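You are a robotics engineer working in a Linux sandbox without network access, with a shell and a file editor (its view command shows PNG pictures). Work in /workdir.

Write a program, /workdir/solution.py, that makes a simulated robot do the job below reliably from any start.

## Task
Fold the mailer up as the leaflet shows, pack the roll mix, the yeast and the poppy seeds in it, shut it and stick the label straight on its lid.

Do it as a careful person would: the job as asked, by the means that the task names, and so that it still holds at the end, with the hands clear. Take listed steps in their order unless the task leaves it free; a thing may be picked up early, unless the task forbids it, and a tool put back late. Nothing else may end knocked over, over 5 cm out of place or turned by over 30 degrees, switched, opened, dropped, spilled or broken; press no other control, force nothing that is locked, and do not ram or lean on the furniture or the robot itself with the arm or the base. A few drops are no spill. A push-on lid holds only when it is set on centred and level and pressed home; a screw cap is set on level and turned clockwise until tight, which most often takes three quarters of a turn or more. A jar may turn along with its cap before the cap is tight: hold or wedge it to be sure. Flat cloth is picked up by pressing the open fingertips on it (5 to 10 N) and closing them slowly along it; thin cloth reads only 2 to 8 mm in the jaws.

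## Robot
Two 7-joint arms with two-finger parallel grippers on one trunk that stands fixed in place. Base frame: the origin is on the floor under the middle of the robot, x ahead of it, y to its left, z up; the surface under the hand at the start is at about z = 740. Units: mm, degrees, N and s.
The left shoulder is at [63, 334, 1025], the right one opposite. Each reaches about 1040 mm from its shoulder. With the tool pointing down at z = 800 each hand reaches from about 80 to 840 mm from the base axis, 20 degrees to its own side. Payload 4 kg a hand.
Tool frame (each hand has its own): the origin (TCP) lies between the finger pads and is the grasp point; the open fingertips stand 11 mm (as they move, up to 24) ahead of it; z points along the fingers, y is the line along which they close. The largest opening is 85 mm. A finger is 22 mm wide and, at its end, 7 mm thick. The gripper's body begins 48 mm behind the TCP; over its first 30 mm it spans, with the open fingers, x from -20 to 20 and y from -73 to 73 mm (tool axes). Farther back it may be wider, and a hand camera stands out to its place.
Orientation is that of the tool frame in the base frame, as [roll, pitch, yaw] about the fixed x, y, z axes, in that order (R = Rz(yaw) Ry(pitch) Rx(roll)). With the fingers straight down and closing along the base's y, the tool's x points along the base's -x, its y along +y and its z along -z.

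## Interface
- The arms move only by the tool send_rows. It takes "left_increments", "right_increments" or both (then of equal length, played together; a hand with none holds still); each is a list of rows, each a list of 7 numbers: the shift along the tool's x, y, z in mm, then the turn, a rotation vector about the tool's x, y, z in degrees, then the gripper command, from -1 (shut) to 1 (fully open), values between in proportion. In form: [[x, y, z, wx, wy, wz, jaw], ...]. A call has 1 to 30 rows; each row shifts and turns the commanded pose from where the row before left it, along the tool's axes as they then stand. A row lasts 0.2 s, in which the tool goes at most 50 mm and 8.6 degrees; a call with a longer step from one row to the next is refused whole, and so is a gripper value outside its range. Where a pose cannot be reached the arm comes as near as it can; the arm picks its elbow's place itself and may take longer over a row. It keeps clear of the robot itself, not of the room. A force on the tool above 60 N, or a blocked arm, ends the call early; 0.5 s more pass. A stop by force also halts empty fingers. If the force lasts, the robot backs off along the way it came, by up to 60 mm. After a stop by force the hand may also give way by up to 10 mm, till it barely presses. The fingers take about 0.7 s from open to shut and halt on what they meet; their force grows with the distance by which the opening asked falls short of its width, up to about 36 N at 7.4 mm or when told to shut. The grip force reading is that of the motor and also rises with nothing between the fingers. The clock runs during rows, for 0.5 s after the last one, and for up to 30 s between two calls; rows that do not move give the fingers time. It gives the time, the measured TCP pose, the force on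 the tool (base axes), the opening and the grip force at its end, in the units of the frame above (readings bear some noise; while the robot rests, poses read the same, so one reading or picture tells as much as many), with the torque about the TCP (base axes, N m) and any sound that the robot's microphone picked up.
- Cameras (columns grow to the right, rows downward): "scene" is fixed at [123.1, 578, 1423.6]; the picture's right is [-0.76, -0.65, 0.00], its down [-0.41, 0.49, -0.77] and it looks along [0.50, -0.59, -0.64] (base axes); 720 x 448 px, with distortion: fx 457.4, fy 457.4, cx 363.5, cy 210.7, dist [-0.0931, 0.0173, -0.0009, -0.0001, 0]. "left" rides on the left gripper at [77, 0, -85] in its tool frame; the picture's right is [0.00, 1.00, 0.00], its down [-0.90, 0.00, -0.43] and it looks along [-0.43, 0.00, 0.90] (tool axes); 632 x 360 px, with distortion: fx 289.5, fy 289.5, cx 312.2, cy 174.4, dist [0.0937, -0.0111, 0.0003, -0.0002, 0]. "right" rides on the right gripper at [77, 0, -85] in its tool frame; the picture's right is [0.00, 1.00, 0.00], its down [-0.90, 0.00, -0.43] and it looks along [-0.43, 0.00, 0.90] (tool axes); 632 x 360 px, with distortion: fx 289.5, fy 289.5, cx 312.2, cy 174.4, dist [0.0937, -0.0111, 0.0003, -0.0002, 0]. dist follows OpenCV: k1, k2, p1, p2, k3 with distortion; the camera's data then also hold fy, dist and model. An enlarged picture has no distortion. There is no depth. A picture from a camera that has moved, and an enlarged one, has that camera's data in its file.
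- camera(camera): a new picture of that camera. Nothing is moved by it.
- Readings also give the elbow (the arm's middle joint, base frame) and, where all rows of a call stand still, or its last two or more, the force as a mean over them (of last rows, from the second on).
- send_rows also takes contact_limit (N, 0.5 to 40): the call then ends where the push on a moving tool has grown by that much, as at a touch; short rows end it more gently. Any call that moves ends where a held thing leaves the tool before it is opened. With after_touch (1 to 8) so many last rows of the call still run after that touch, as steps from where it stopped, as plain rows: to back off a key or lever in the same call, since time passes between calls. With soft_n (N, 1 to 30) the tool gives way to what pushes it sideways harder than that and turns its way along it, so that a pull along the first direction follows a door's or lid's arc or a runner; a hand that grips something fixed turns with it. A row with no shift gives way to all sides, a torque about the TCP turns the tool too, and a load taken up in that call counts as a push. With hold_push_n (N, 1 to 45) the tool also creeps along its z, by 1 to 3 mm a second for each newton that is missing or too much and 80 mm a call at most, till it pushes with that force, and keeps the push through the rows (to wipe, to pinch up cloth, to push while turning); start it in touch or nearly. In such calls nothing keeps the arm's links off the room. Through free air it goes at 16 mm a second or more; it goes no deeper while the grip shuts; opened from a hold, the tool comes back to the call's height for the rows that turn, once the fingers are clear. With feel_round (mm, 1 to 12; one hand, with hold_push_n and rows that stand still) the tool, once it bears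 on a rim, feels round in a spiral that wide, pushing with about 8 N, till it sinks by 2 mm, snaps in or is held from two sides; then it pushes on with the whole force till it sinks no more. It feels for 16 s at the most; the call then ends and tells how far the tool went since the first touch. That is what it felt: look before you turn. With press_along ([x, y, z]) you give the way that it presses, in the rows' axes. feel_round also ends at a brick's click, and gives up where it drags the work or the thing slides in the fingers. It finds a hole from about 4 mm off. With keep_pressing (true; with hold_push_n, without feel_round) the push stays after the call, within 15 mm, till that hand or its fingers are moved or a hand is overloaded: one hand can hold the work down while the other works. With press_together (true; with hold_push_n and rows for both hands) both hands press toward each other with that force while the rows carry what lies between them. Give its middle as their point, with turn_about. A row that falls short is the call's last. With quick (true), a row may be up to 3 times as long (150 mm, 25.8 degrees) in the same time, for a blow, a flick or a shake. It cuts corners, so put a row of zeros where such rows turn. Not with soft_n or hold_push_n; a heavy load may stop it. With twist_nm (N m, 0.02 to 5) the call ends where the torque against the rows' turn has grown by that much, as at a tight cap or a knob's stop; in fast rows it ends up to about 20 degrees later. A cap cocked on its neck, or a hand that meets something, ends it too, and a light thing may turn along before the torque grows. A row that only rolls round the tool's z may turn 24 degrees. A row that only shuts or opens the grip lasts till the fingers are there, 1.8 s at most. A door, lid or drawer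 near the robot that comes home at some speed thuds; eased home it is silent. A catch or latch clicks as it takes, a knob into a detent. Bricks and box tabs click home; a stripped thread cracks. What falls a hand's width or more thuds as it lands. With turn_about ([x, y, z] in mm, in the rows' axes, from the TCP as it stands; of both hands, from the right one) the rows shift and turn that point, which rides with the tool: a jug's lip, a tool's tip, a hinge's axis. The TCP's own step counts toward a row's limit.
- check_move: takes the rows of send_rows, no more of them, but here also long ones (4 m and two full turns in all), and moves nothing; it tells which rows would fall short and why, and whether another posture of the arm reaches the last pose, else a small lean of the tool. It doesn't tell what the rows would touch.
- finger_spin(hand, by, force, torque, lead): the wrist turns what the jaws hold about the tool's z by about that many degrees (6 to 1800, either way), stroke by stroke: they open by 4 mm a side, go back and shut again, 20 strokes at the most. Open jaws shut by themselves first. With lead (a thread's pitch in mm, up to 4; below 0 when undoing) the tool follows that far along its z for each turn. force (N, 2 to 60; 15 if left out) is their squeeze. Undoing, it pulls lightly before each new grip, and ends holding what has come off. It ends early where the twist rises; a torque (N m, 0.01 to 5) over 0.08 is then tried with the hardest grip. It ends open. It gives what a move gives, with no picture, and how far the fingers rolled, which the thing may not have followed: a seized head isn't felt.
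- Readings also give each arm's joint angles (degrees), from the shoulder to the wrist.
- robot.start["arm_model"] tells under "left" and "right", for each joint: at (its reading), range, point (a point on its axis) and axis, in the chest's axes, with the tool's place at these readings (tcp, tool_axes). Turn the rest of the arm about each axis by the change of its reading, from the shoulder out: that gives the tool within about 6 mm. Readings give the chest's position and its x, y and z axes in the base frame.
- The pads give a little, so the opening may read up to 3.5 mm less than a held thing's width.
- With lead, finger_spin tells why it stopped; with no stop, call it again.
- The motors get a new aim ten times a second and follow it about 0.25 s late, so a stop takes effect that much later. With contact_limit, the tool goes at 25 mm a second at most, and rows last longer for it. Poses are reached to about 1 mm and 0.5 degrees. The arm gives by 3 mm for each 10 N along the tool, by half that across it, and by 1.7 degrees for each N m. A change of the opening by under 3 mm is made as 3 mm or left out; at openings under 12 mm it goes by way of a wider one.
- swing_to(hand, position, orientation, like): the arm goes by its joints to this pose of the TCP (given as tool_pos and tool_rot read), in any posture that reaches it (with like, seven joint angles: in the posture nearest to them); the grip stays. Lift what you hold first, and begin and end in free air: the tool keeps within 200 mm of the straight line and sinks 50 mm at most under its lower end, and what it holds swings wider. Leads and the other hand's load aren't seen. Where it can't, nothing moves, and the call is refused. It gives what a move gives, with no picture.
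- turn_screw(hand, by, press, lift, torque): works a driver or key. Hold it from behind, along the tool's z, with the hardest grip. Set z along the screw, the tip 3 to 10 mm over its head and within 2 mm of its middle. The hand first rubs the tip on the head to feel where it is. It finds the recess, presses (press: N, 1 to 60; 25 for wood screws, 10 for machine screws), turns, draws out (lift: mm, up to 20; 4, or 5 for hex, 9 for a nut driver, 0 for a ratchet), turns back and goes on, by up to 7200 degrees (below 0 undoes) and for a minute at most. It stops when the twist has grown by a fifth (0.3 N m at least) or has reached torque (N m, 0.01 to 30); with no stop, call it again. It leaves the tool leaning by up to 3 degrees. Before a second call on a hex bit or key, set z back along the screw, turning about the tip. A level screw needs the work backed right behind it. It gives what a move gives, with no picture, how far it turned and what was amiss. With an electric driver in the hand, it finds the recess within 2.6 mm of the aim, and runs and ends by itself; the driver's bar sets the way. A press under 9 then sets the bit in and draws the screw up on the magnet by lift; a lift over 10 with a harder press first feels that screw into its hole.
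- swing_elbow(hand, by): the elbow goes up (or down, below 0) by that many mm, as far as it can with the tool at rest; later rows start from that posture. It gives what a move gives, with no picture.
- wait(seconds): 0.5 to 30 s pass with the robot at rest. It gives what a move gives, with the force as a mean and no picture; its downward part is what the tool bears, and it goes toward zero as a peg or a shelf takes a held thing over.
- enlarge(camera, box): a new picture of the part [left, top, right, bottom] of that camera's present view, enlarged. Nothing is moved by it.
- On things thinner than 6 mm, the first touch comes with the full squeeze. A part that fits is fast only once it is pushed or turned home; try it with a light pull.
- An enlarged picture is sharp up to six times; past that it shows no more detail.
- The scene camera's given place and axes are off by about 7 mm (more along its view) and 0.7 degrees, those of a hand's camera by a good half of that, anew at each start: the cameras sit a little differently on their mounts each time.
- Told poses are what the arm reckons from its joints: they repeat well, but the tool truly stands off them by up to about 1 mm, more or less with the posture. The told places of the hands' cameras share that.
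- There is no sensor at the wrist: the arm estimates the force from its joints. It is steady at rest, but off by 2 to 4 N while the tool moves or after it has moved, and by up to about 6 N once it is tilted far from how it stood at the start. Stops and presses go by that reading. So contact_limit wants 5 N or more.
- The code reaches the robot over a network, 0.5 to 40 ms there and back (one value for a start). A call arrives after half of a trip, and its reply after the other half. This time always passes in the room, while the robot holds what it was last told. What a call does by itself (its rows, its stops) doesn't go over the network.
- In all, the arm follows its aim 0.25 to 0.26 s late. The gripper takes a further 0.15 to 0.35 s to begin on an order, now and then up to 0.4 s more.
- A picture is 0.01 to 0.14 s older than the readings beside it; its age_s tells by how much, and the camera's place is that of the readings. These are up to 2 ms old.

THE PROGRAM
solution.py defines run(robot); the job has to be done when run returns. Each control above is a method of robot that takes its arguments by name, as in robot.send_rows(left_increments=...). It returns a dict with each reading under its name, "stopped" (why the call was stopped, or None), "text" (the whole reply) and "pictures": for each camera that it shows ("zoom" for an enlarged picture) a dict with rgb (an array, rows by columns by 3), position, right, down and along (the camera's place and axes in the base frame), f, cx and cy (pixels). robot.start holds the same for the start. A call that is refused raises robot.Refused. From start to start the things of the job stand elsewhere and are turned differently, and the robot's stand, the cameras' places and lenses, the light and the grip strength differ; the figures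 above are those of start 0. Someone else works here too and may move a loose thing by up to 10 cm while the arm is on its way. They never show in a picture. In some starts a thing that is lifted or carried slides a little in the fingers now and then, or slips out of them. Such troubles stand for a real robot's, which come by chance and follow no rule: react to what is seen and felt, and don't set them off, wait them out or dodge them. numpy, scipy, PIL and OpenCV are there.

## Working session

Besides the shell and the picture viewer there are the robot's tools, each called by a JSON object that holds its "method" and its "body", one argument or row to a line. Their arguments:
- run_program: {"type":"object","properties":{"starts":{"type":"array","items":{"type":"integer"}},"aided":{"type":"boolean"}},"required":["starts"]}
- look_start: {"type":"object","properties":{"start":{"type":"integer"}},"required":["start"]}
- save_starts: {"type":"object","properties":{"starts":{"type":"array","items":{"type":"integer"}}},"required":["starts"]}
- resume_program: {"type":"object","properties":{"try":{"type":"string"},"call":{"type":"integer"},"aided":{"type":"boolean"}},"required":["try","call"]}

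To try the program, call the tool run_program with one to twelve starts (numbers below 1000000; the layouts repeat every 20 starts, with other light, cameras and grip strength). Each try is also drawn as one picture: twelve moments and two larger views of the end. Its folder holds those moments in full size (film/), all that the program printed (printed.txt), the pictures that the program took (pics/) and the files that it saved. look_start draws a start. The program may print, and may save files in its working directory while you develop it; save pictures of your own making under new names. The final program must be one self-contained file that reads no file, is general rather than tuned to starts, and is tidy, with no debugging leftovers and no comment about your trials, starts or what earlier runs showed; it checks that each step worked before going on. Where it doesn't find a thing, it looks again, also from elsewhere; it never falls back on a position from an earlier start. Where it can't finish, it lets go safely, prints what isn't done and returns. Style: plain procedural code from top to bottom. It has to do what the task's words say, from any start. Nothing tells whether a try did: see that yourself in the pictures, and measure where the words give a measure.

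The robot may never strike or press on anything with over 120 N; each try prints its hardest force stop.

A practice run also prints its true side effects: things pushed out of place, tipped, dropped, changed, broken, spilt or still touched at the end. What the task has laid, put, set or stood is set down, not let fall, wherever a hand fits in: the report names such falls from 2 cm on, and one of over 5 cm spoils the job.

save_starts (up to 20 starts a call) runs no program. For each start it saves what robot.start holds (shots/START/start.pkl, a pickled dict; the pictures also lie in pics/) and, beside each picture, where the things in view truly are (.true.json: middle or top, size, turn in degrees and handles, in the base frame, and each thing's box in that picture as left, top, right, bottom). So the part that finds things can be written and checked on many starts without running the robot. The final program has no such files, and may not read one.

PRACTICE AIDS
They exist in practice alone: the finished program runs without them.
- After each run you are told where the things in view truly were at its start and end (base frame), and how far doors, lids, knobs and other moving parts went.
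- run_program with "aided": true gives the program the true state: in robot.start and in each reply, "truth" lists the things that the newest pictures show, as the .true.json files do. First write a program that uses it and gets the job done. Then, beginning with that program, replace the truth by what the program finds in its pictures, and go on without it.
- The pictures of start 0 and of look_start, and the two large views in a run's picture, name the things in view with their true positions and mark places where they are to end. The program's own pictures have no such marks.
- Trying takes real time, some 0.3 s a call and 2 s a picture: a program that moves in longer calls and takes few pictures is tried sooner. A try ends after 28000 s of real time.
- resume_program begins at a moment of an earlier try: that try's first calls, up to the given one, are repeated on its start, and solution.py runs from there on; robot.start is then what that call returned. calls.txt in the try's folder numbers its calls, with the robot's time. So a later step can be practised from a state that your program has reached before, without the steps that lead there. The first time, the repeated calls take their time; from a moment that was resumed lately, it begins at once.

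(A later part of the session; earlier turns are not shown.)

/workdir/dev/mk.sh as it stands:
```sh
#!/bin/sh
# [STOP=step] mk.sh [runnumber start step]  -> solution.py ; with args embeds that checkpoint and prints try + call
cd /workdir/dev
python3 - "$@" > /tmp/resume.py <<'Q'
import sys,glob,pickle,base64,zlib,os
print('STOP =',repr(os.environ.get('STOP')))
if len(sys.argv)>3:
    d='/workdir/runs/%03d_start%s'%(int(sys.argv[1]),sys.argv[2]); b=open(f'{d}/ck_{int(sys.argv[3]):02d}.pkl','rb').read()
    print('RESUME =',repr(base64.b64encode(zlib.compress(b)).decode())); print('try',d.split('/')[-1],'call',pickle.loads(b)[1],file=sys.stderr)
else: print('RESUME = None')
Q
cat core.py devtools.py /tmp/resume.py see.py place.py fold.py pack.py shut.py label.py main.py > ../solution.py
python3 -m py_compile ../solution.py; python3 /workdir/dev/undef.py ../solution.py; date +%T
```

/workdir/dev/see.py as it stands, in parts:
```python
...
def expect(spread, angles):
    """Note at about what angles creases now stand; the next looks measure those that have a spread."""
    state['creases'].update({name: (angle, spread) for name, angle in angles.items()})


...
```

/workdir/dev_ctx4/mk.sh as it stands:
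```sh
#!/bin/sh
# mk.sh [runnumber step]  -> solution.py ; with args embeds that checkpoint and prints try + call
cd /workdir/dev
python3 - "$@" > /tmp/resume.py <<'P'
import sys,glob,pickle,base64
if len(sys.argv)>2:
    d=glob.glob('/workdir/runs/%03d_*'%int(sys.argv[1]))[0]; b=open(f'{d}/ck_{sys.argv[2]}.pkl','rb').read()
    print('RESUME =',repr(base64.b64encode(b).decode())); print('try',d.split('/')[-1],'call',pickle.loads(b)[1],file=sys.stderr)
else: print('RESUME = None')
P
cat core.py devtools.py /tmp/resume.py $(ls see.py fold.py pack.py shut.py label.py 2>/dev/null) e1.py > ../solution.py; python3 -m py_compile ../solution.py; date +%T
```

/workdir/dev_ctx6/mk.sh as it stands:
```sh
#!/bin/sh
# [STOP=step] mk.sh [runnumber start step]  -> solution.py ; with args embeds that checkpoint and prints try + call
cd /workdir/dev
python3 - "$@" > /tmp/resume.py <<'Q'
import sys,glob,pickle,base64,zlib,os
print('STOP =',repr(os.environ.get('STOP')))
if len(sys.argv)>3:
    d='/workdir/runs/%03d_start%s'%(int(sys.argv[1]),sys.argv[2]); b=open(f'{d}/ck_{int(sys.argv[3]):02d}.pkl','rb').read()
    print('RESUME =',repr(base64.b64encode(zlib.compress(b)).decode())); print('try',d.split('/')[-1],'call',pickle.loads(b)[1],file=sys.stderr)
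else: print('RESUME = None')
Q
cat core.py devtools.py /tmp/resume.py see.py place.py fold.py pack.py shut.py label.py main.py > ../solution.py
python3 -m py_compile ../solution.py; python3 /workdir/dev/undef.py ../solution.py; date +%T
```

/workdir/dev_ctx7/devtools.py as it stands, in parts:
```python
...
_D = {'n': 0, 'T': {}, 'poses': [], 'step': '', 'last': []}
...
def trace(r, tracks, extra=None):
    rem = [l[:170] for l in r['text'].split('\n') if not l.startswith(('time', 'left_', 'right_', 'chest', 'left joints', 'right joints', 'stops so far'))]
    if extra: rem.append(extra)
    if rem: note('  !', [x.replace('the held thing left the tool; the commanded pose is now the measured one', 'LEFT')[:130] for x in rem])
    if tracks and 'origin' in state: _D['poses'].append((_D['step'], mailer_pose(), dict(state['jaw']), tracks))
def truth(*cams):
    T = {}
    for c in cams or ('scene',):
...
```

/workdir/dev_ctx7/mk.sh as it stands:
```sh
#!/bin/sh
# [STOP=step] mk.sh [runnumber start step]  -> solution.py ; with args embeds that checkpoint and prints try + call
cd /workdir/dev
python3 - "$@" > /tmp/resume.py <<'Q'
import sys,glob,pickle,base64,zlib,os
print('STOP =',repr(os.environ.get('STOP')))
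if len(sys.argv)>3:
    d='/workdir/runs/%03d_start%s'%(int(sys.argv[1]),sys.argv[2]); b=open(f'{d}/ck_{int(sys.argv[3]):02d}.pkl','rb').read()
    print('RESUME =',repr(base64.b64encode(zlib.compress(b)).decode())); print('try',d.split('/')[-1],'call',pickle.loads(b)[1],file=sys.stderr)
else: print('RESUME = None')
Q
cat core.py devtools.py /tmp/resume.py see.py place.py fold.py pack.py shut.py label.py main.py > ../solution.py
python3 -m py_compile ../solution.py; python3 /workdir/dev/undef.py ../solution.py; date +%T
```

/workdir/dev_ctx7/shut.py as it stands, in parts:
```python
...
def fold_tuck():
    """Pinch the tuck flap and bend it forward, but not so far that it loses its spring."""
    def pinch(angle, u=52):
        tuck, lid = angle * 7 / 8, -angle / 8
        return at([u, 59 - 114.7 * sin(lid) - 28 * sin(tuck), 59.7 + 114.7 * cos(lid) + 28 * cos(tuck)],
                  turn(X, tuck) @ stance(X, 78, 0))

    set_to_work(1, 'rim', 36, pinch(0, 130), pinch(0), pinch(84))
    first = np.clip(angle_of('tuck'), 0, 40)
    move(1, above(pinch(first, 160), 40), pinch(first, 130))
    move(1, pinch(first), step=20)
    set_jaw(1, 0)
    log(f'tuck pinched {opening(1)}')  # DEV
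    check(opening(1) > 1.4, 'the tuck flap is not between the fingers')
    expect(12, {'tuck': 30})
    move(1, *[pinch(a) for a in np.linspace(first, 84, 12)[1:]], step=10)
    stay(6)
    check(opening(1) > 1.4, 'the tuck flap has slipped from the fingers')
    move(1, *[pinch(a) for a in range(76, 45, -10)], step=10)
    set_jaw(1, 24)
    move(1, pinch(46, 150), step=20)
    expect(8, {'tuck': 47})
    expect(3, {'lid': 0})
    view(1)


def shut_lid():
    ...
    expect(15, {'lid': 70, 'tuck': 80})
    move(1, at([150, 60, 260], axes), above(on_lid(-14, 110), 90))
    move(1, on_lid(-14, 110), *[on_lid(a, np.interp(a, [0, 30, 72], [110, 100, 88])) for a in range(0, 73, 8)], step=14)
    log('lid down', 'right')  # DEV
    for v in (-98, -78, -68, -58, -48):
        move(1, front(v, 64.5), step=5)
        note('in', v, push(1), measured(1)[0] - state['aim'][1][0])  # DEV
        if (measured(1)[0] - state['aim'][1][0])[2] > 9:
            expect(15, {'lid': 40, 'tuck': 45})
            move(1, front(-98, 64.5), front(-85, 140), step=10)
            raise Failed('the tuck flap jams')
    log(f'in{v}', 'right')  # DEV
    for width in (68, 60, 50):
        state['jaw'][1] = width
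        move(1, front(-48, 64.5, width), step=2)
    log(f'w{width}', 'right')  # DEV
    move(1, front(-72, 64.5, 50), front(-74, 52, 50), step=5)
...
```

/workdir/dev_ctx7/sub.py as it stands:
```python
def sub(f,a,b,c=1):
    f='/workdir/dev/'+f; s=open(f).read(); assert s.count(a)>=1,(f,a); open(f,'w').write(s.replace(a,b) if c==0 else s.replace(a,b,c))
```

```bash
cd /workdir && echo ---117; sed -n '/== 13/,/== 17/p' runs/060_start117/log.txt | cut -c1-260; echo; grep -h "preload" runs/060_*/log.txt | cut -c1-80 | paste - - -;  grep -h " flap " runs/060_*/log.txt | cut -c1-100 | head -30
```

```text
---117
844 == 13fold_wing -1
852 look p56 m=0.95 at [512.  21. -91.] err [-0.3 -0.5  0.4] F=92~1/89 B=89~0/89
880 look p57 m=0.95 at [512.  21. -90.] err [ 1.2  1.8 -0.4] F=91~1/89 B=89~0/89
898 squeezed 13.2 R 106,-19,57 f -4,-0,-28 L -62,53,103 f 1,2,3 | LLW=160 | 3,-1,2 0 0
907 look p58 m=1.00 at [512.  20. -90.] err [ 1.6  2.6 -0.5] F=91~1/90 B=89~1/90 LW=92~19/91
907 == 14fold_wing 1
908   ! ['stopped in row 3 (right hand): LEFT']
919 look p59 m=0.99 at [512.  20. -90.] err [ 1.6  2.5 -0.5] F=90~1/90 B=89~1/90
937 look p60 m=0.95 at [512.  20. -90.] err [ 0.1  0.8 -0.5] F=90~1/90 B=90~1/90
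955 squeezed 11.6 R 62,54,103 f -4,-3,-1 L -105,-16,57 f 2,1,-28 | LLW=91 L=1 RLW=165 | 1,-0,1 -1 0
964 look p61 m=0.98 at [512.  20. -91.] err [0.1 0.3 0.2] F=92~1/90 B=90~1/90 RW=93~19/98
964 == 15fold_tuck
971 look p62 m=0.93 at [512.  20. -91.] err [0.3 0.5 0.1] F=92~2/90 B=90~1/90
978 tuck pinched 2.6 R 51,59,203 f -2,-2,-1 L -105,-17,57 f 2,1,-28 | RLW=98 TF=-0 | 1,-0,1 0 0
996 look p63 m=0.94 at [513.  20. -91.] err [0.5 0.6 0.7] F=91~1/90 B=89~0/89 T=37~5/45!
996 == 16shut_lid
1010 look p64 m=0.96 at [513.  20. -91.] err [-0.2 -0.1  0.5] F=92~1/90 B=89~1/89 T=33~8/?
1017 lid down R 0,-61,76 f 1,-3,-2 L -106,-17,57 f 2,1,-27 | L=70 TF=45 | -0,0,1 0 0
1018 in -98 [-0.3 -3.1 -1.1] [ 0.2 -0.2 -0.3]
1020 in -78 [ -5.    2.8 -14. ] [-0.6  0.6  6.7]
1021 in -68 [ -4.8   2.6 -11.7] [-0.9  0.8  6.2]
1022 in -58 [ -4.6   4.8 -12.9] [-2.   0.9  5.8]
1024 in -48 [-2.2  1.4 -6.7] [-1.4  0.9  3.6]
1024 in-48 R -1,-13,80 f -2,1,-7 L -106,-17,57 f 2,1,-27 | BW=88 L=52 TF=91 | -0,0,1 0 0
1027 w50 R 0,-11,82 f -2,-17,-9 L -106,-18,56 f 4,3,-25 | BW=91 L=46 TF=117 | 1,-5,1 -1 0
1029   ! ['stopped in row 6 (left hand): LEFT']
1032 home R 1,-49,63 f -11,6,-32 L -109,-20,43 f 4,-1,1 | L=77 | 2,-28,1 -2 0
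1042   ! ['stopped in row 3 (right hand): LEFT']
1049 look p65 m=0.98 at [498.  19. -90.] err [-0.3  0.5  0.4] F=92~1/90 B=90~1/90 T=90~10/69! L=47~1/47
1049 alone R 149,13,244 f -2,-1,-1 L -331,-95,271 f 0,1,1 | BW=90 L=47 TF=69 | 1,0,1 0 0
1049 FAILED ['File "solution.py", line 1747, in run', 'File "solution.py", line 1531, in shut_lid', 'File "solution.py", line 25, in check', 'raise Failed(trouble)', '<run_path>.Failed: the lid does not stay shut']
1049 failed R 149,13,244 f -2,-1,-1 L -331,-95,271 f 0,1,1 |  | 1,0,1 0 0
1065 look p66 m=0.98 at [498.  19. -90.] err [ 1.3  2.3 -0. ] F=92~1/90 B=90~1/90 T=69~2/69 L=47~1/47
1082 look p67 m=0.97 at [498.  19. -90.] err [-0.   0.8  0.2] F=92~1/90 B=91~1/90 T=70~1/69 L=47~1/47
1090 lid down R 0,-61,76 f -2,-2,-1 L -104,-16,57 f 1,2,-27 | L=70 | 1,1,1 0 0
1091 in -98 [-1.5 -3.4 -1.2] [-0.   0.4 -0.9]
1092 in -78 [-1.4 -2.4 -0.8] [-0.3 -0.  -0.3]
1093 in -68 [-3.  -2.3 -1. ] [-0.8  0.1 -0.5]
1094 in -58 [-1.1  0.7  0. ] [-0.3  0.2 -0.5]
1095 in -48 [-2.7 -0.2 -1. ] [-0.6  0.1 -0.6]
1095 in-48 R -0,-12,76 f -3,-0,-1 L -105,-16,57 f 1,2,-28 | L=61 TF=110 | 1,1,1 0 0
1098 w50 R -1,-22,74 f -3,-6,-2 L -105,-16,57 f 1,2,-28 | BW=91 L=68 TF=116 | 1,1,1 0 0
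1100   ! ['stopped in row 3 (right hand): LEFT']
1103 home R -0,-51,50 f -1,-1,-0 L -104,-17,56 f 1,6,-31 | L=90 TF=89 | 1,1,1 0 0
1113   ! ['stopped in row 4 (left hand): LEFT']
1119 look p68 m=0.98 at [499.  19. -90.] err [-1.  -0.   0.3] F=89~1/89 B=91~1/91 T=90~10/89 L=88~10/90
1119 alone R 149,-1,244 f -4,-1,1 L -331,-97,271 f 0,-1,-1 |  | 0,1,1 0 0
1119 == 17make_room_for_label

258 preload 14 short 1.4 [ 1.5 17.5 -6.5]	556 preload 10 short 0.5 [-18.6   0.9  -7.1]	704 preload 10 short -2.1 [14.8  0.2 -4.8]
158 preload 14 short -0.7 [-0.7 19.7 -6.8]	202 preload 14 short -0.1 [-0.8 17.6 -6.1]	496 preload 10 short -1.2 [-16.6   1.7  -9.2]
665 preload 10 short -0.2 [16.3 -0.5 -0.9]	148 preload 14 short 1.6 [-1.6 17.3 -7.6]	442 preload 10 short 2.0 [-14.7   2.9  -8. ]
650 preload 10 short -0.8 [14.8 -3.2 -2.4]	711 preload 10 short -3.0 [ 2.5  0.9 -5.3]	261 preload 14 short 0.9 [ 0.3 17.7 -6.6]
554 preload 10 short 0.8 [-15.3  -0.7  -6.9]	699 preload 10 short 0.1 [17.   0.7 -6.5]	142 preload 14 short 0.1 [ 0.7 17.7 -7.6]
437 preload 10 short -0.4 [-13.1  -1.1  -4.7]	603 preload 10 short 0.8 [16.1  0.9 -7.3]	121 preload 14 short 0.9 [ 1.1 20.4 -8.4]
416 preload 10 short 0.5 [-17.4  -0.   -5.6]	557 preload 10 short -1.4 [14.3  2.6 -4.5]	163 preload 14 short 0.9 [ 0.5 17.6 -6. ]
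456 preload 10 short 0.4 [-15.    1.3  -7. ]	602 preload 10 short -2.0 [14.5 -1.  -3.6]	115 preload 14 short -1.9 [ 1.3 19.4 -7.1]
261 flap R 37,13,7 f -5,-8,-38 L -29,-42,51 f 4,12,-8 | FW=59 | 2,2,1 -2 0
558 flap R 139,0,54 f -5,1,-7 L -45,0,5 f 10,0,-42 | FW=86 RFE=72 RIW=65 RWT=7 | 0,-1,1 1 0
707 flap R 46,-0,5 f -11,2,-42 L -137,-0,54 f 7,1,-6 | LIW=61 LWT=9 | 2,-0,1 1 0
205 flap R 38,15,7 f -3,-7,-37 L -29,-41,50 f 2,11,-8 | FW=59 | -1,4,1 -2 0
498 flap R 138,1,53 f -6,0,-8 L -46,-0,5 f 9,0,-36 | BW=88 FW=86 RFE=70 RIW=62 RWT=8 | -2,0,1 0 0
668 flap R 46,-0,5 f -10,4,-44 L -139,0,54 f 6,0,-5 | LIW=62 LWT=9 | -0,2,1 0 0
151 flap R 37,14,7 f -1,-9,-38 L -29,-43,50 f 1,11,-9 | FW=58 | 2,3,1 -2 0
445 flap R 142,0,54 f -6,1,-7 L -45,1,5 f 7,-1,-38 | FW=87 RFE=72 RIW=60 RWT=9 | 2,-0,1 0 0
652 flap R 44,-4,5 f -9,3,-43 L -139,0,54 f 3,-1,-7 | LIW=62 LWT=8 | 1,-1,1 0 0
713 flap R 45,-1,5 f -6,2,-43 L -134,0,52 f -0,-1,-0 | FW=88 LBE=73 LFE=73 LIW=53 LOW=16 LWT=4 | 1,-
264 flap R 33,14,7 f -0,-10,-44 L -30,-42,51 f 3,10,-9 | FW=60 | -1,3,1 -1 0
557 flap R 140,0,54 f -5,1,-10 L -42,-2,5 f 10,1,-41 | FW=87 RFE=71 RIW=62 RWT=7 | 1,-1,1 0 0
701 flap R 45,-2,5 f -8,0,-44 L -140,1,54 f 6,-0,-7 | LIW=62 LWT=8 | 0,-2,1 0 0
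144 flap R 36,16,7 f -0,-10,-38 L -29,-41,51 f 0,14,-9 | FW=59 | -1,4,1 -2 0
440 flap R 140,1,54 f -5,0,-5 L -45,-0,5 f 11,2,-42 | FW=86 RFE=70 RIW=59 RWT=9 | -1,1,1 0 0
606 flap R 45,-1,4 f -9,3,-40 L -139,-0,54 f 5,4,-8 | LIW=63 LWT=8 | -1,-0,1 0 0
123 flap R 39,14,7 f -2,-11,-39 L -28,-42,51 f 4,13,-11 | FW=60 | 2,1,1 -1 0
419 flap R 141,1,55 f -7,-1,-7 L -47,1,5 f 10,5,-38 | FW=86 RFE=71 RIW=60 RWT=8 | 1,1,1 0 0
560 flap R 48,-1,5 f -12,1,-41 L -138,0,54 f 6,3,-6 | LIW=61 LWT=9 | 3,-1,1 0 0
166 flap R 36,14,7 f -4,-7,-34 L -29,-42,51 f 3,9,-9 | FW=60 | 1,3,1 -2 0
458 flap R 141,1,54 f -6,1,-8 L -44,1,5 f 8,2,-42 | FW=87 RFE=72 RIW=61 RWT=8 | 1,1,1 0 0
604 flap R 47,-1,5 f -9,-1,-40 L -137,0,54 f 4,1,-4 | LIW=62 LWT=9 | 2,-0,1 0 0
```

```bash
cd /workdir/dev && python3 - <<'E'
from sub import sub
sub('devtools.py',"""    if extra: rem.append(extra)
""","""    if extra: rem.append(extra)
    with open('trace.txt', 'a') as f:
        i = lambda v: ','.join(f'{x + 0.01:.0f}' for x in v)
        print(f"{r['time']:.1f}", _D['step'][:8], len(next(iter(tracks.values()))) if tracks else 'sw', *[f"{n[0].upper()} p {i(r[n + '_tool_pos'])} f {i(r[n + '_wrist_force'])} e {i(r[n + '_elbow'])} q {i(r[n + '_joint angles'])} |" for n in ('right', 'left')], 'STOP' * bool(r['stopped']), file=f)
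""")
sub('shut.py',"""        tuck, lid = angle * 7 / 8, -angle / 8
""","""        lid = -min(angle / 8, 10)
        tuck = angle + lid
""")
sub('shut.py',"pinch(0, 130), pinch(0), pinch(84))","pinch(0, 130), pinch(0), pinch(52), pinch(104))")
sub('shut.py',"np.linspace(first, 84, 12)[1:]","np.linspace(first, 104, 14)[1:]")
sub('shut.py',"range(76, 45, -10)","range(98, 57, -10)")
sub('shut.py',"pinch(46, 150)","pinch(58, 150)")
sub('shut.py',"expect(8, {'tuck': 47})","expect(8, {'tuck': 58})")
sub('shut.py',"expect(15, {'lid': 40, 'tuck': 45})","expect(15, {'lid': 40, 'tuck': 58})")
E
cd ..; STOP=9 dev/mk.sh
```

```text
04:19:01
```

{"method": "run_program", "body": {
  "starts": [113,119]
}}

```text
start 113: the program ran to its end; ended at 665 s after 381 calls; force stops 0; side effects: kit box is still touched; picture: runs/061_start113/film.png
truly, at the start (base frame, mm): mailer middle [517.0, 39.0, 741.0], turned -89.0 degrees; roll mix middle [697.0, 312.0, 756.0], turned -30.0 degrees; mailer inside top [521.0, 39.0, 743.0], turned -89.0 degrees; yeast middle [460.0, 393.0, 750.0], turned -4.0 degrees; poppy seeds middle [612.0, 463.0, 750.0], turned -2.0 degrees; label middle [633.0, -195.0, 815.0], turned -65.0 degrees; mailer left inner wall middle [513.0, 231.0, 741.0], turned to 0.0 degrees (shut 90.0, open 0.0); mailer right front ear middle [432.0, -84.0, 741.0], turned to -0.0 degrees (shut 90.0, open 0.0); mailer right outer wall middle [519.0, -89.0, 741.0], turned to -0.0 degrees (shut 90.0, open 0.0); mailer right wall top middle [520.0, -121.0, 741.0], turned to 0.0 degrees (shut 90.0, open 0.0); mailer left wall top middle [514.0, 199.0, 741.0], turned to 0.0 degrees (shut 90.0, open 0.0); mailer right inner wall middle [520.0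, -153.0, 741.0], turned to 0.0 degrees (shut 90.0, open 0.0); mailer front wall middle [429.0, 37.0, 741.0], turned to 0.0 degrees (shut 90.0, open 0.0); mailer left outer wall middle [515.0, 166.0, 741.0], turned to -0.0 degrees (shut 90.0, open 0.0); mailer right back ear middle [606.0, -80.0, 741.0], turned to 0.0 degrees (shut 90.0, open 0.0); mailer left back ear middle [601.0, 162.0, 741.0], turned to 0.0 degrees (shut 90.0, open 0.0)
truly, at the end (base frame, mm): mailer middle [471.0, 104.0, 741.0], turned -90.0 degrees; roll mix middle [655.0, 360.0, 756.0], turned -30.0 degrees; mailer inside top [475.0, 104.0, 743.0], turned -90.0 degrees; yeast middle [460.0, 393.0, 750.0], turned -4.0 degrees; poppy seeds middle [612.0, 463.0, 750.0], turned -2.0 degrees; label middle [633.0, -195.0, 815.0], turned -65.0 degrees; mailer right inner wall middle [470.0, 13.0, 772.0], turned to 94.2 degrees (shut 90.0, open 0.0); mailer right outer wall middle [470.0, 5.0, 771.0], turned to 89.5 degrees (shut 90.0, open 0.0); mailer right wall top middle [470.0, 9.0, 800.0], turned to 85.0 degrees (shut 90.0, open 0.0); mailer right front ear middle [437.0, 9.0, 770.0], turned to 89.5 degrees (shut 90.0, open 0.0); mailer left wall top middle [472.0, 199.0, 800.0], turned to 87.1 degrees (shut 90.0, open 0.0); mailer left lid wing middle [533.0, 212.0, 858.0], turned to 0.0 degrees (shut 90.0, open 0.0); mailer front wall middle [412.0, 104.0, 770.0], turned to 89.2 degrees (shut 90.0, open 0.0); mailer back wall middle [531.0, 103.0, 771.0], turned to 89.1 degrees (shut 90.0, open 0.0); mailer left inner wall middle [472.0, 195.0, 771.0], turned to 92.2 degrees (shut 90.0, open 0.0); mailer left outer wall middle [472.0, 202.0, 771.0], turned to 89.5 degrees (shut 90.0,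 open 0.0)
truly, parts that move: mailer left inner wall turns from 90 (shut) to 0 (open) degrees: 0 at the start, 0 to 140.8 on the way, 92.2 at the end; mailer right front ear turns from 90 (shut) to 0 (open) degrees: -0 at the start, -41.5 to 123.7 on the way, 89.5 at the end; mailer right outer wall turns from 90 (shut) to 0 (open) degrees: -0 at the start, -0.1 to 90.9 on the way, 89.5 at the end; mailer right wall top turns from 90 (shut) to 0 (open) degrees: 0 at the start, -2.5 to 86.4 on the way, 85 at the end; mailer left wall top turns from 90 (shut) to 0 (open) degrees: 0 at the start, -2.8 to 88.2 on the way, 87.1 at the end; mailer right inner wall turns from 90 (shut) to 0 (open) degrees: 0 at the start, 0 to 139.5 on the way, 94.2 at the end; mailer front wall turns from 90 (shut) to 0 (open) degrees: 0 at the start, 0 to 151.6 on the way, 89.2 at the end; mailer left outer wall turns from 90 (shut) to 0 (open) degrees: -0 at the start, -0 to 90.5 on the way, 89.5 at the end
The mailer is folded, packed, shut and labelled.

start 119: the program ran to its end; ended at 616 s after 356 calls; force stops 0; side effects: kit box is still touched; picture: runs/061_start119/film.png
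truly, at the start (base frame, mm): mailer middle [467.0, -36.0, 741.0], turned -71.0 degrees; roll mix middle [693.0, 252.0, 756.0], turned 54.0 degrees; mailer inside top [471.0, -35.0, 743.0], turned -71.0 degrees; yeast middle [496.0, 253.0, 750.0], turned 176.0 degrees; poppy seeds middle [422.0, 330.0, 750.0], turned 132.0 degrees; label middle [653.0, -350.0, 815.0], turned -62.0 degrees; mailer right front ear middle [425.0, -179.0, 741.0], turned to -0.0 degrees (shut 90.0, open 0.0); mailer right outer wall middle [509.0, -156.0, 741.0], turned to -0.0 degrees (shut 90.0, open 0.0); mailer front wall middle [384.0, -65.0, 741.0], turned to 0.0 degrees (shut 90.0, open 0.0); mailer right wall top middle [520.0, -187.0, 741.0], turned to 0.0 degrees (shut 90.0, open 0.0); mailer right inner wall middle [531.0, -217.0, 741.0], turned to 0.0 degrees (shut 90.0, open 0.0); mailer right back ear middle [589.0, -121.0, 741.0], turned to 0.0 degrees (shut 90.0, open 0.0); mailer back wall middle [550.0, -7.0, 741.0], turned to -0.0 degrees (shut 90.0, open 0.0); mailer left front ear middle [345.0, 49.0, 741.0], turned to -0.0 degrees (shut 90.0, open 0.0); mailer left inner wall middle [403.0, 145.0, 741.0], turned to 0.0 degrees (shut 90.0, open 0.0); mailer left outer wall middle [425.0, 84.0, 741.0], turned to -0.0 degrees (shut 90.0, open 0.0)
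truly, at the end (base frame, mm): mailer middle [463.0, -35.0, 741.0], turned -90.0 degrees; roll mix middle [693.0, 252.0, 756.0], turned 54.0 degrees; mailer inside top [467.0, -35.0, 743.0], turned -90.0 degrees; yeast middle [496.0, 253.0, 750.0], turned 176.0 degrees; poppy seeds middle [422.0, 330.0, 750.0], turned 132.0 degrees; label middle [653.0, -350.0, 815.0], turned -62.0 degrees; mailer right inner wall middle [463.0, -127.0, 771.0], turned to 93.2 degrees (shut 90.0, open 0.0); mailer right outer wall middle [463.0, -134.0, 771.0], turned to 89.5 degrees (shut 90.0, open 0.0); mailer right front ear middle [430.0, -130.0, 770.0], turned to 89.5 degrees (shut 90.0, open 0.0); mailer right wall top middle [463.0, -130.0, 800.0], turned to 86.1 degrees (shut 90.0, open 0.0); mailer left wall top middle [462.0, 60.0, 800.0], turned to 84.8 degrees (shut 90.0, open 0.0); mailer front wall middle [403.0, -36.0, 770.0], turned to 89.2 degrees (shut 90.0, open 0.0); mailer left lid wing middle [523.0, 74.0, 858.0], turned to 0.0 degrees (shut 90.0, open 0.0); mailer back wall middle [522.0, -35.0, 771.0], turned to 89.1 degrees (shut 90.0, open 0.0); mailer left inner wall middle [462.0, 56.0, 772.0], turned to 94.5 degrees (shut 90.0, open 0.0); mailer left outer wall middle [462.0, 63.0, 771.0], turned to 89.5 degrees (shut 90.0, open 0.0)
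truly, parts that move: mailer right front ear turns from 90 (shut) to 0 (open) degrees: -0 at the start, -28.2 to 121.7 on the way, 89.5 at the end; mailer right outer wall turns from 90 (shut) to 0 (open) degrees: -0 at the start, -0.2 to 90.5 on the way, 89.5 at the end; mailer front wall turns from 90 (shut) to 0 (open) degrees: 0 at the start, 0 to 148.5 on the way, 89.2 at the end; mailer right wall top turns from 90 (shut) to 0 (open) degrees: 0 at the start, -3 to 87.3 on the way, 86.1 at the end; mailer right inner wall turns from 90 (shut) to 0 (open) degrees: 0 at the start, 0 to 140.3 on the way, 93.2 at the end; mailer right back ear turns from 90 (shut) to 0 (open) degrees: 0 at the start, -62.2 to 123.1 on the way, 89.5 at the end; mailer back wall turns from 90 (shut) to 0 (open) degrees: -0 at the start, -0 to 157.5 on the way, 89.1 at the end; mailer left front ear turns from 90 (shut) to 0 (open) degrees: -0 at the start, -28.2 to 126.2 on the way, 89.5 at the end
The mailer is folded, packed, shut and labelled.
```

```bash
cd /workdir && grep "02break" runs/061_start119/trace.txt | sed -n '4,32p' | cut -c1-200; echo; grep "09fold" runs/061_start113/trace.txt | sed -n '8,52p' | cut -c1-200
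```

```text
98.5 02break_ sw R p 400,-365,1030 f -0,2,-0 e 107,-428,1431 q -59,16,-66,101,15,73,-100 | L p 401,295,1029 f -0,0,1 e 110,357,1442 q -22,8,-31,102,5,71,-99 | 
100.1 02break_ 5 R p 457,-184,1005 f -2,2,-2 e 244,-398,1397 q -18,29,-58,91,25,74,-133 | L p 400,295,1029 f 1,0,1 e 110,357,1442 q -22,8,-31,102,5,71,-99 | 
101.0 02break_ 2 R p 457,-185,1005 f -2,2,-2 e 243,-399,1398 q -18,28,-58,91,25,74,-133 | L p 401,295,1029 f 0,0,1 e 110,357,1442 q -22,8,-31,102,5,71,-99 | 
102.4 02break_ 4 R p 471,-80,903 f 1,3,-1 e 323,-441,1334 q -21,44,-61,103,22,42,-132 | L p 400,295,1029 f 0,0,1 e 110,357,1442 q -22,8,-31,102,5,71,-99 | 
108.1 02break_ 4 R p 472,-80,772 f 0,2,-1 e 387,-414,1276 q -13,54,-46,109,30,23,-132 | L p 401,295,1029 f 0,0,1 e 110,357,1442 q -22,8,-31,102,5,71,-99 | 
109.0 02break_ 2 R p 472,-80,773 f 0,2,-1 e 387,-414,1276 q -13,54,-46,109,30,23,-132 | L p 401,295,1029 f 0,0,1 e 110,357,1442 q -22,8,-31,102,5,71,-99 | 
110.2 02break_ 3 R p 470,-80,769 f -2,3,12 e 389,-417,1272 q -13,55,-46,109,32,23,-134 | L p 400,295,1029 f 0,0,1 e 110,357,1442 q -22,8,-31,102,5,71,-99 | 
111.1 02break_ 2 R p 470,-80,769 f -2,0,31 e 388,-415,1274 q -13,54,-46,110,33,21,-134 | L p 400,295,1030 f 0,0,1 e 109,357,1442 q -22,8,-31,102,4,71,-99 | 
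112.7 02break_ 2 R p 470,-80,768 f -2,2,40 e 388,-416,1275 q -13,54,-45,110,33,21,-134 | L p 400,295,1030 f 0,0,0 e 109,357,1442 q -22,8,-31,102,5,71,-99 | 
114.6 02break_ 2 R p 470,-80,768 f -2,2,40 e 388,-416,1275 q -13,54,-45,110,33,21,-134 | L p 400,294,1030 f -0,-0,0 e 109,356,1442 q -22,8,-31,103,4,71,-99 | 
116.0 02break_ sw R p 470,-80,768 f -2,2,40 e 388,-416,1274 q -13,54,-45,110,33,21,-134 | L p 400,294,1030 f -1,-0,-0 e 114,378,1439 q -35,11,-48,102,8,71,-106 | 
118.2 02break_ 5 R p 470,-80,768 f -2,2,40 e 388,-416,1275 q -13,54,-45,110,33,21,-134 | L p 455,115,1005 f 0,0,0 e 253,340,1398 q -1,28,-46,87,21,74,-138 | 
119.9 02break_ 2 R p 470,-80,768 f -2,2,40 e 388,-416,1275 q -13,54,-45,110,33,21,-134 | L p 455,115,1005 f -0,0,0 e 253,340,1398 q -1,28,-46,87,21,74,-138 | 
122.1 02break_ 8 R p 470,-80,768 f -2,3,40 e 388,-415,1275 q -13,54,-45,110,33,21,-134 | L p 370,-8,768 f 0,1,0 e 281,152,1336 q 40,43,-13,105,19,33,-156 | 
123.2 02break_ 3 R p 470,-80,768 f -2,2,40 e 388,-416,1275 q -13,54,-45,110,33,21,-134 | L p 372,-8,753 f 1,1,5 e 287,144,1326 q 40,44,-12,105,19,31,-156 | 
124.3 02break_ 3 R p 470,-80,768 f -2,2,40 e 388,-416,1275 q -13,54,-45,110,33,21,-134 | L p 382,-8,752 f -4,-0,6 e 293,147,1324 q 39,45,-12,104,19,32,-155 | 
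125.4 02break_ 3 R p 470,-80,769 f 8,3,36 e 385,-412,1280 q -13,53,-44,111,33,18,-134 | L p 382,-8,752 f -4,0,6 e 293,147,1324 q 39,45,-12,104,19,32,-155 | 
126.5 02break_ 3 R p 470,-80,769 f 8,2,35 e 385,-411,1280 q -13,53,-44,112,33,18,-135 | L p 383,-8,752 f -20,2,8 e 296,148,1322 q 39,45,-12,103,19,33,-153 | 
129.2 02break_ 11 R p 470,-81,769 f 8,1,36 e 384,-411,1280 q -13,53,-44,112,33,18,-134 | L p 414,-7,802 f -11,3,8 e 296,178,1339 q 34,42,-16,97,17,43,-149 | 
130.5 02break_ 4 R p 470,-81,769 f 8,1,36 e 384,-412,1280 q -13,53,-44,112,33,18,-134 | L p 366,-8,809 f -1,2,0 e 260,172,1359 q 40,38,-14,105,17,38,-155 | 
131.7 02break_ 3 R p 470,-81,769 f -2,-0,40 e 387,-414,1276 q -13,54,-45,110,32,20,-134 | L p 366,-8,809 f -0,2,0 e 261,172,1359 q 40,38,-14,105,17,38,-154 | 
133.0 02break_ 1 R p 470,-81,769 f -2,-0,40 e 387,-415,1276 q -13,54,-45,110,32,20,-134 | L p 355,-8,816 f -0,2,1 e 255,176,1365 q 40,36,-15,106,18,39,-157 | 
136.1 02break_ 13 R p 470,-81,769 f -2,-0,41 e 387,-415,1276 q -13,54,-45,110,32,20,-134 | L p 396,-8,794 f -7,0,2 e 280,165,1343 q 38,41,-12,101,15,39,-149 | 
137.3 02break_ 1 R p 470,-81,769 f -2,-0,40 e 387,-415,1276 q -13,54,-45,110,32,20,-134 | L p 400,-8,796 f -4,1,1 e 281,166,1344 q 38,41,-12,100,15,39,-149 | 
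138.8 02break_ 2 R p 470,-81,769 f -1,-0,40 e 387,-415,1276 q -13,54,-45,110,32,20,-134 | L p 399,-8,795 f -4,0,1 e 279,164,1343 q 38,41,-12,100,15,39,-149 | 
139.7 02break_ 2 R p 470,-81,769 f -2,-0,40 e 387,-415,1276 q -13,54,-45,110,32,20,-134 | L p 399,-8,795 f 5,-2,-0 e 285,167,1341 q 37,42,-13,99,14,41,-147 | 
141.0 02break_ 4 R p 470,-81,769 f -2,-0,41 e 387,-415,1276 q -13,54,-45,110,32,20,-134 | L p 399,-8,795 f 5,-2,0 e 285,167,1341 q 37,42,-13,99,14,41,-147 | 
142.3 02break_ 4 R p 470,-81,862 f 1,1,-1 e 341,-437,1319 q -19,46,-57,106,25,36,-132 | L p 397,-8,795 f 2,-0,3 e 286,169,1341 q 37,41,-13,99,14,41,-147 | 
143.4 02break_ 3 R p 555,-79,902 f -1,2,-1 e 367,-433,1294 q -17,51,-58,86,24,52,-127 | L p 397,-8,795 f 2,-1,2 e 286,169,1341 q 37,41,-13,99,14,41,-147 | 

577.6 09fold_s 4 R p 469,53,772 f 1,1,0 e 398,-263,1267 q 12,56,-42,92,38,36,-158 | L p 400,430,1028 f 1,-1,-1 e 101,437,1430 q -65,17,-61,100,15,73,-89 | 
578.5 09fold_s 2 R p 470,52,772 f 1,1,0 e 398,-263,1267 q 12,55,-42,92,38,36,-158 | L p 400,430,1028 f 1,-1,-1 e 101,437,1430 q -65,17,-61,100,15,73,-89 | 
579.6 09fold_s 3 R p 469,52,768 f -1,-0,13 e 398,-262,1267 q 13,56,-41,93,39,35,-158 | L p 400,429,1028 f 1,-1,-1 e 101,437,1430 q -65,17,-61,100,15,73,-89 | 
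580.5 09fold_s 2 R p 469,52,768 f -1,-0,28 e 394,-259,1271 q 13,55,-40,94,37,34,-157 | L p 400,429,1028 f 1,-1,-1 e 101,437,1430 q -65,17,-61,100,15,73,-89 | 
581.4 09fold_s 2 R p 468,52,768 f -0,-1,37 e 392,-258,1273 q 14,54,-39,94,37,33,-157 | L p 400,429,1028 f 1,-1,-1 e 101,437,1430 q -65,17,-61,100,15,73,-89 | 
582.1 09fold_s 1 R p 468,51,768 f 0,-0,38 e 392,-258,1274 q 14,54,-39,94,38,33,-158 | L p 400,429,1028 f 1,-1,-1 e 101,437,1430 q -65,17,-61,100,15,73,-89 | 
584.0 09fold_s 2 R p 468,51,768 f 0,-0,38 e 392,-258,1274 q 14,54,-39,94,38,33,-158 | L p 400,432,1028 f 1,-1,-1 e 100,437,1430 q -65,16,-61,100,15,73,-89 | 
597.7 09fold_s sw R p 468,52,768 f 0,-0,38 e 392,-258,1274 q 14,54,-39,94,38,33,-158 | L p 399,433,1030 f 2,0,0 e 99,496,1409 q -73,25,-79,100,25,77,170 | 
600.0 09fold_s 5 R p 468,52,768 f 0,-0,38 e 392,-258,1274 q 14,54,-39,94,37,33,-158 | L p 471,254,1006 f 0,1,-0 e 244,462,1380 q -33,33,-70,92,32,77,139 | 
601.6 09fold_s 2 R p 468,52,768 f 0,-0,38 e 392,-258,1274 q 14,54,-39,94,37,33,-158 | L p 471,253,1005 f 1,1,-0 e 245,461,1379 q -33,33,-70,92,32,77,139 | 
603.6 09fold_s 7 R p 468,52,768 f 0,-0,38 e 392,-258,1274 q 14,54,-39,94,37,33,-158 | L p 471,289,767 f 2,-1,0 e 343,492,1290 q -28,52,-50,112,55,44,126 | 
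604.7 09fold_s 3 R p 468,52,768 f 0,-0,38 e 392,-258,1274 q 14,54,-39,94,37,33,-158 | L p 471,287,752 f 2,2,3 e 353,486,1284 q -27,53,-48,112,57,42,124 | 
605.8 09fold_s 3 R p 468,52,768 f 0,-0,38 e 392,-258,1274 q 14,54,-39,94,37,33,-158 | L p 471,278,752 f 0,6,5 e 357,479,1284 q -25,53,-48,112,57,43,123 | 
606.7 09fold_s 2 R p 468,52,768 f -2,-7,40 e 391,-254,1273 q 14,54,-39,94,37,34,-157 | L p 471,278,752 f 1,6,5 e 357,479,1284 q -25,53,-48,112,57,43,123 | 
607.6 09fold_s 2 R p 468,52,768 f -2,-7,40 e 391,-254,1273 q 14,54,-39,94,37,34,-158 | L p 471,278,752 f 1,17,6 e 357,477,1284 q -25,53,-48,112,57,43,123 | 
610.3 09fold_s 11 R p 468,52,768 f -2,-7,40 e 391,-254,1273 q 14,54,-39,94,37,34,-158 | L p 471,242,805 f -1,5,8 e 341,458,1311 q -23,48,-53,109,50,49,123 | 
611.6 09fold_s 4 R p 469,52,768 f -2,-7,40 e 391,-254,1273 q 14,54,-39,94,37,34,-158 | L p 471,293,808 f 2,-2,-0 e 318,502,1309 q -32,48,-56,110,50,50,130 | 
612.5 09fold_s 2 R p 468,52,768 f 1,-0,37 e 391,-257,1274 q 14,54,-39,94,37,33,-157 | L p 471,293,809 f 2,-2,0 e 318,502,1309 q -32,48,-56,110,50,50,130 | 
613.9 09fold_s 1 R p 468,52,768 f 1,-0,37 e 391,-257,1274 q 14,54,-39,94,37,33,-157 | L p 471,303,816 f 2,-2,-1 e 309,509,1313 q -34,48,-57,110,49,51,132 | 
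617.0 09fold_s 13 R p 468,52,768 f 1,-0,37 e 391,-257,1274 q 14,54,-39,94,37,33,-157 | L p 471,258,793 f 3,1,2 e 341,475,1303 q -26,49,-53,110,52,48,124 | 
618.2 09fold_s 1 R p 468,52,768 f 1,-0,37 e 391,-257,1274 q 14,54,-39,94,37,33,-157 | L p 471,256,795 f 2,1,0 e 341,475,1302 q -26,49,-54,110,51,48,125 | 
619.7 09fold_s 2 R p 468,52,768 f 1,-0,37 e 391,-257,1274 q 14,54,-39,94,37,33,-157 | L p 471,264,794 f 0,14,1 e 340,472,1305 q -25,49,-53,110,52,49,124 | 
620.6 09fold_s 2 R p 468,52,768 f 1,-0,37 e 391,-257,1274 q 14,54,-39,94,37,33,-157 | L p 471,265,794 f 2,3,0 e 342,466,1306 q -24,49,-52,110,52,49,123 | 
621.9 09fold_s 4 R p 468,52,768 f 1,-0,37 e 391,-257,1274 q 14,54,-39,94,37,33,-157 | L p 471,265,794 f 2,3,-0 e 342,466,1306 q -24,49,-52,110,52,49,123 | 
622.8 09fold_s 2 R p 468,52,768 f 1,-0,37 e 391,-257,1274 q 14,54,-39,94,37,33,-157 | L p 471,262,805 f 2,3,-3 e 337,465,1312 q -24,48,-53,109,51,51,124 | 
623.5 09fold_s 1 R p 468,52,768 f 1,-0,37 e 391,-257,1274 q 14,54,-39,94,37,33,-157 | L p 471,259,815 f 1,3,-4 e 333,464,1316 q -25,47,-54,109,49,52,125 | 
624.2 09fold_s 1 R p 468,52,768 f 1,-0,37 e 391,-257,1274 q 14,54,-39,94,37,33,-157 | L p 471,253,825 f -0,1,-2 e 330,461,1320 q -24,46,-55,108,48,53,125 | 
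624.9 09fold_s 1 R p 468,52,768 f 1,-0,37 e 391,-257,1274 q 14,54,-39,94,37,33,-157 | L p 471,246,833 f 2,1,-3 e 328,457,1323 q -24,46,-56,107,47,54,125 | 
625.6 09fold_s 1 R p 468,52,768 f 1,-0,37 e 391,-257,1274 q 14,54,-39,94,37,33,-157 | L p 471,239,839 f -0,1,-1 e 328,452,1326 q -23,45,-56,107,46,55,125 | 
626.3 09fold_s 1 R p 468,52,768 f 1,-0,37 e 391,-257,1274 q 14,54,-39,94,37,33,-157 | L p 471,230,845 f 2,3,0 e 328,446,1328 q -22,45,-57,106,46,56,124 | 
627.0 09fold_s 1 R p 468,52,768 f 1,0,37 e 391,-257,1274 q 14,54,-39,94,37,33,-157 | L p 471,220,849 f 1,4,-0 e 330,440,1329 q -20,45,-57,105,45,57,124 | 
627.7 09fold_s 1 R p 468,52,768 f 1,0,36 e 391,-257,1274 q 14,54,-39,94,37,33,-157 | L p 471,209,851 f 1,3,1 e 332,433,1329 q -19,45,-57,104,45,57,123 | 
628.4 09fold_s 1 R p 468,52,768 f 1,0,36 e 391,-257,1274 q 14,54,-39,94,37,33,-157 | L p 471,199,852 f 1,3,3 e 336,425,1328 q -17,45,-57,104,45,58,122 | 
633.9 09fold_s 25 R p 468,52,768 f 1,0,36 e 391,-257,1274 q 14,54,-39,94,37,33,-157 | L p 471,199,852 f 1,3,3 e 336,425,1328 q -17,45,-57,104,45,58,122 | 
636.4 09fold_s 6 R p 468,52,768 f 1,0,36 e 391,-257,1274 q 14,54,-39,94,37,33,-157 | L p 471,200,852 f 2,-1,-1 e 335,424,1329 q -17,44,-57,104,45,58,122 | 
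637.7 09fold_s 4 R p 468,52,768 f 1,0,37 e 391,-257,1274 q 14,54,-39,94,37,33,-157 | L p 470,199,924 f 1,-1,-1 e 299,432,1356 q -21,39,-63,99,38,66,127 | 
639.2 09fold_s 5 R p 468,52,768 f 1,0,37 e 391,-257,1274 q 14,54,-39,94,37,33,-157 | L p 471,302,853 f 1,-1,0 e 293,494,1335 q -33,43,-59,108,45,56,134 | 
643.3 09fold_s 18 R p 468,52,768 f 1,0,37 e 391,-257,1274 q 14,54,-39,94,37,33,-157 | L p 471,182,815 f 2,-0,2 e 358,408,1312 q -13,48,-53,105,48,52,118 | 
644.5 09fold_s 3 R p 468,52,768 f 1,0,36 e 391,-257,1274 q 14,54,-39,94,37,33,-157 | L p 471,183,807 f 2,-2,2 e 361,407,1309 q -13,48,-52,106,49,51,117 | 
646.0 09fold_s 3 R p 468,52,768 f 1,0,36 e 391,-257,1274 q 14,54,-39,94,37,33,-157 | L p 471,188,800 f 2,-2,2 e 363,409,1306 q -13,49,-51,106,50,50,117 | 
647.1 09fold_s 3 R p 468,52,768 f 1,0,36 e 391,-257,1274 q 14,54,-39,94,37,33,-157 | L p 471,191,795 f 1,-4,2 e 364,412,1304 q -14,49,-51,107,50,49,117 | 
648.5 09fold_s 2 R p 468,52,768 f 1,0,36 e 391,-257,1274 q 14,54,-39,94,37,33,-157 | L p 472,193,793 f 2,-8,2 e 366,414,1301 q -14,50,-51,107,51,50,117 | 
650.3 09fold_s 7 R p 469,52,769 f -0,-0,2 e 390,-256,1276 q 14,54,-39,94,37,32,-157 | L p 476,196,786 f -0,-1,1 e 324,348,1352 q -2,40,-34,123,79,27,84 | STOP
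651.0 09fold_s 1 R p 469,52,768 f -2,-1,39 e 390,-255,1275 q 14,54,-38,94,36,32,-156 | L p 476,196,786 f -3,-3,1 e 325,347,1351 q -2,40,-34,123,79,28,84 | 
652.6 09fold_s 7 R p 469,52,768 f -1,-1,38 e 390,-255,1275 q 14,54,-38,94,36,32,-156 | L p 484,196,781 f -4,-1,2 e 381,309,1296 q 5,50,-35,141,135,60,23 | 
```

```bash
cd /workdir && STOP=2 dev/mk.sh 60 119 2; sed -n '40,62p' runs/060_start119/calls.txt | tr '\n' ';'
```

```text
04:33:23
40 81.0 s send_rows;41 83.5 s send_rows;42 86.0 s swing_to;43 88.3 s send_rows;44 89.9 s send_rows;45 89.9 s camera;46 91.3 s send_rows;47 97.0 s send_rows;48 97.9 s send_rows;49 99.0 s send_rows;50 100.0 s send_rows;51 100.8 s send_rows;52 102.7 s send_rows;53 104.4 s swing_to;54 106.6 s send_rows;55 108.3 s send_rows;56 108.3 s camera;57 110.5 s send_rows;58 111.6 s send_rows;59 112.7 s send_rows;60 113.8 s send_rows;61 114.9 s send_rows;62 115.7 s send_rows;try 060_start119 call 38
```

{"method": "resume_program", "body": {
  "try": "060_start119",
  "call": 38,
  "aided": true
}}

```text
start 119: the program ran to its end; ended at 176 s after 60 calls; force stops 0; side effects: kit box right inner is still touched; picture: runs/062_start119/film.png
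truly, at the start (base frame, mm): mailer middle [467.0, -36.0, 741.0], turned -71.0 degrees; roll mix middle [693.0, 252.0, 756.0], turned 54.0 degrees; mailer inside top [471.0, -35.0, 743.0], turned -71.0 degrees; yeast middle [496.0, 253.0, 750.0], turned 176.0 degrees; poppy seeds middle [422.0, 330.0, 750.0], turned 132.0 degrees; label middle [653.0, -350.0, 815.0], turned -62.0 degrees; mailer right front ear middle [425.0, -179.0, 741.0], turned to -0.0 degrees (shut 90.0, open 0.0); mailer right outer wall middle [509.0, -156.0, 741.0], turned to -0.0 degrees (shut 90.0, open 0.0); mailer front wall middle [384.0, -65.0, 741.0], turned to 0.0 degrees (shut 90.0, open 0.0); mailer right wall top middle [520.0, -187.0, 741.0], turned to 0.0 degrees (shut 90.0, open 0.0); mailer right inner wall middle [531.0, -217.0, 741.0], turned to 0.0 degrees (shut 90.0, open 0.0); mailer right back ear middle [589.0, -121.0, 741.0], turned to 0.0 degrees (shut 90.0, open 0.0); mailer back wall middle [550.0, -7.0, 741.0], turned to -0.0 degrees (shut 90.0, open 0.0); mailer left front ear middle [345.0, 49.0, 741.0], turned to -0.0 degrees (shut 90.0, open 0.0); mailer left inner wall middle [403.0, 145.0, 741.0], turned to 0.0 degrees (shut 90.0, open 0.0); mailer left outer wall middle [425.0, 84.0, 741.0], turned to -0.0 degrees (shut 90.0, open 0.0)
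truly, at the end (base frame, mm): mailer middle [458.0, -32.0, 742.0], turned -87.0 degrees; roll mix middle [693.0, 252.0, 756.0], turned 54.0 degrees; mailer inside top [462.0, -32.0, 743.0], turned -87.0 degrees; yeast middle [496.0, 253.0, 750.0], turned 176.0 degrees; label middle [653.0, -350.0, 815.0], turned -62.0 degrees; mailer right inner wall middle [467.0, -224.0, 741.0], turned to 0.2 degrees (shut 90.0, open 0.0); mailer right wall top middle [465.0, -192.0, 741.0], turned to -0.1 degrees (shut 90.0, open 0.0); mailer right outer wall middle [464.0, -160.0, 742.0], turned to -0.2 degrees (shut 90.0, open 0.0); mailer right front ear middle [387.0, -157.0, 763.0], turned to 0.0 degrees (shut 90.0, open 0.0); mailer right back ear middle [548.0, -150.0, 753.0], turned to 0.2 degrees (shut 90.0, open 0.0); mailer right lid wing middle [628.0, -133.0, 790.0], turned to 0.3 degrees (shut 90.0, open 0.0); mailer front wall middle [381.0, -36.0, 764.0], turned to 51.5 degrees (shut 90.0, open 0.0); mailer back wall middle [544.0, -29.0, 754.0], turned to 24.7 degrees (shut 90.0, open 0.0); label feeder middle [684.0, -333.0, 777.0], turned -62.0 degrees; mailer left front ear middle [377.0, 85.0, 763.0], turned to -0.0 degrees (shut 90.0, open 0.0); mailer lid middle [622.0, -25.0, 789.0], turned to -0.4 degrees (shut 90.0, open 0.0)
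truly, parts that move: mailer right front ear turns from 90 (shut) to 0 (open) degrees: -0 at the start, -0 to -0 on the way, 0 at the end; mailer right outer wall turns from 90 (shut) to 0 (open) degrees: -0 at the start, -0.2 to 1.9 on the way, -0.2 at the end; mailer front wall turns from 90 (shut) to 0 (open) degrees: 0 at the start, 0 to 89.3 on the way, 51.5 at the end; mailer right wall top turns from 90 (shut) to 0 (open) degrees: 0 at the start, -0.1 to 0.1 on the way, -0.1 at the end; mailer right inner wall turns from 90 (shut) to 0 (open) degrees: 0 at the start, 0 to 0.3 on the way, 0.2 at the end; mailer right back ear turns from 90 (shut) to 0 (open) degrees: 0 at the start, 0 to 0.2 on the way, 0.2 at the end; mailer back wall turns from 90 (shut) to 0 (open) degrees: -0 at the start, -0 to 58 on the way, 24.7 at the end; mailer left front ear turns from 90 (shut) to 0 (open) degrees: -0 at the start, -0 to -0 on the way, -0 at the end
The mailer is folded, packed, shut and labelled.
```

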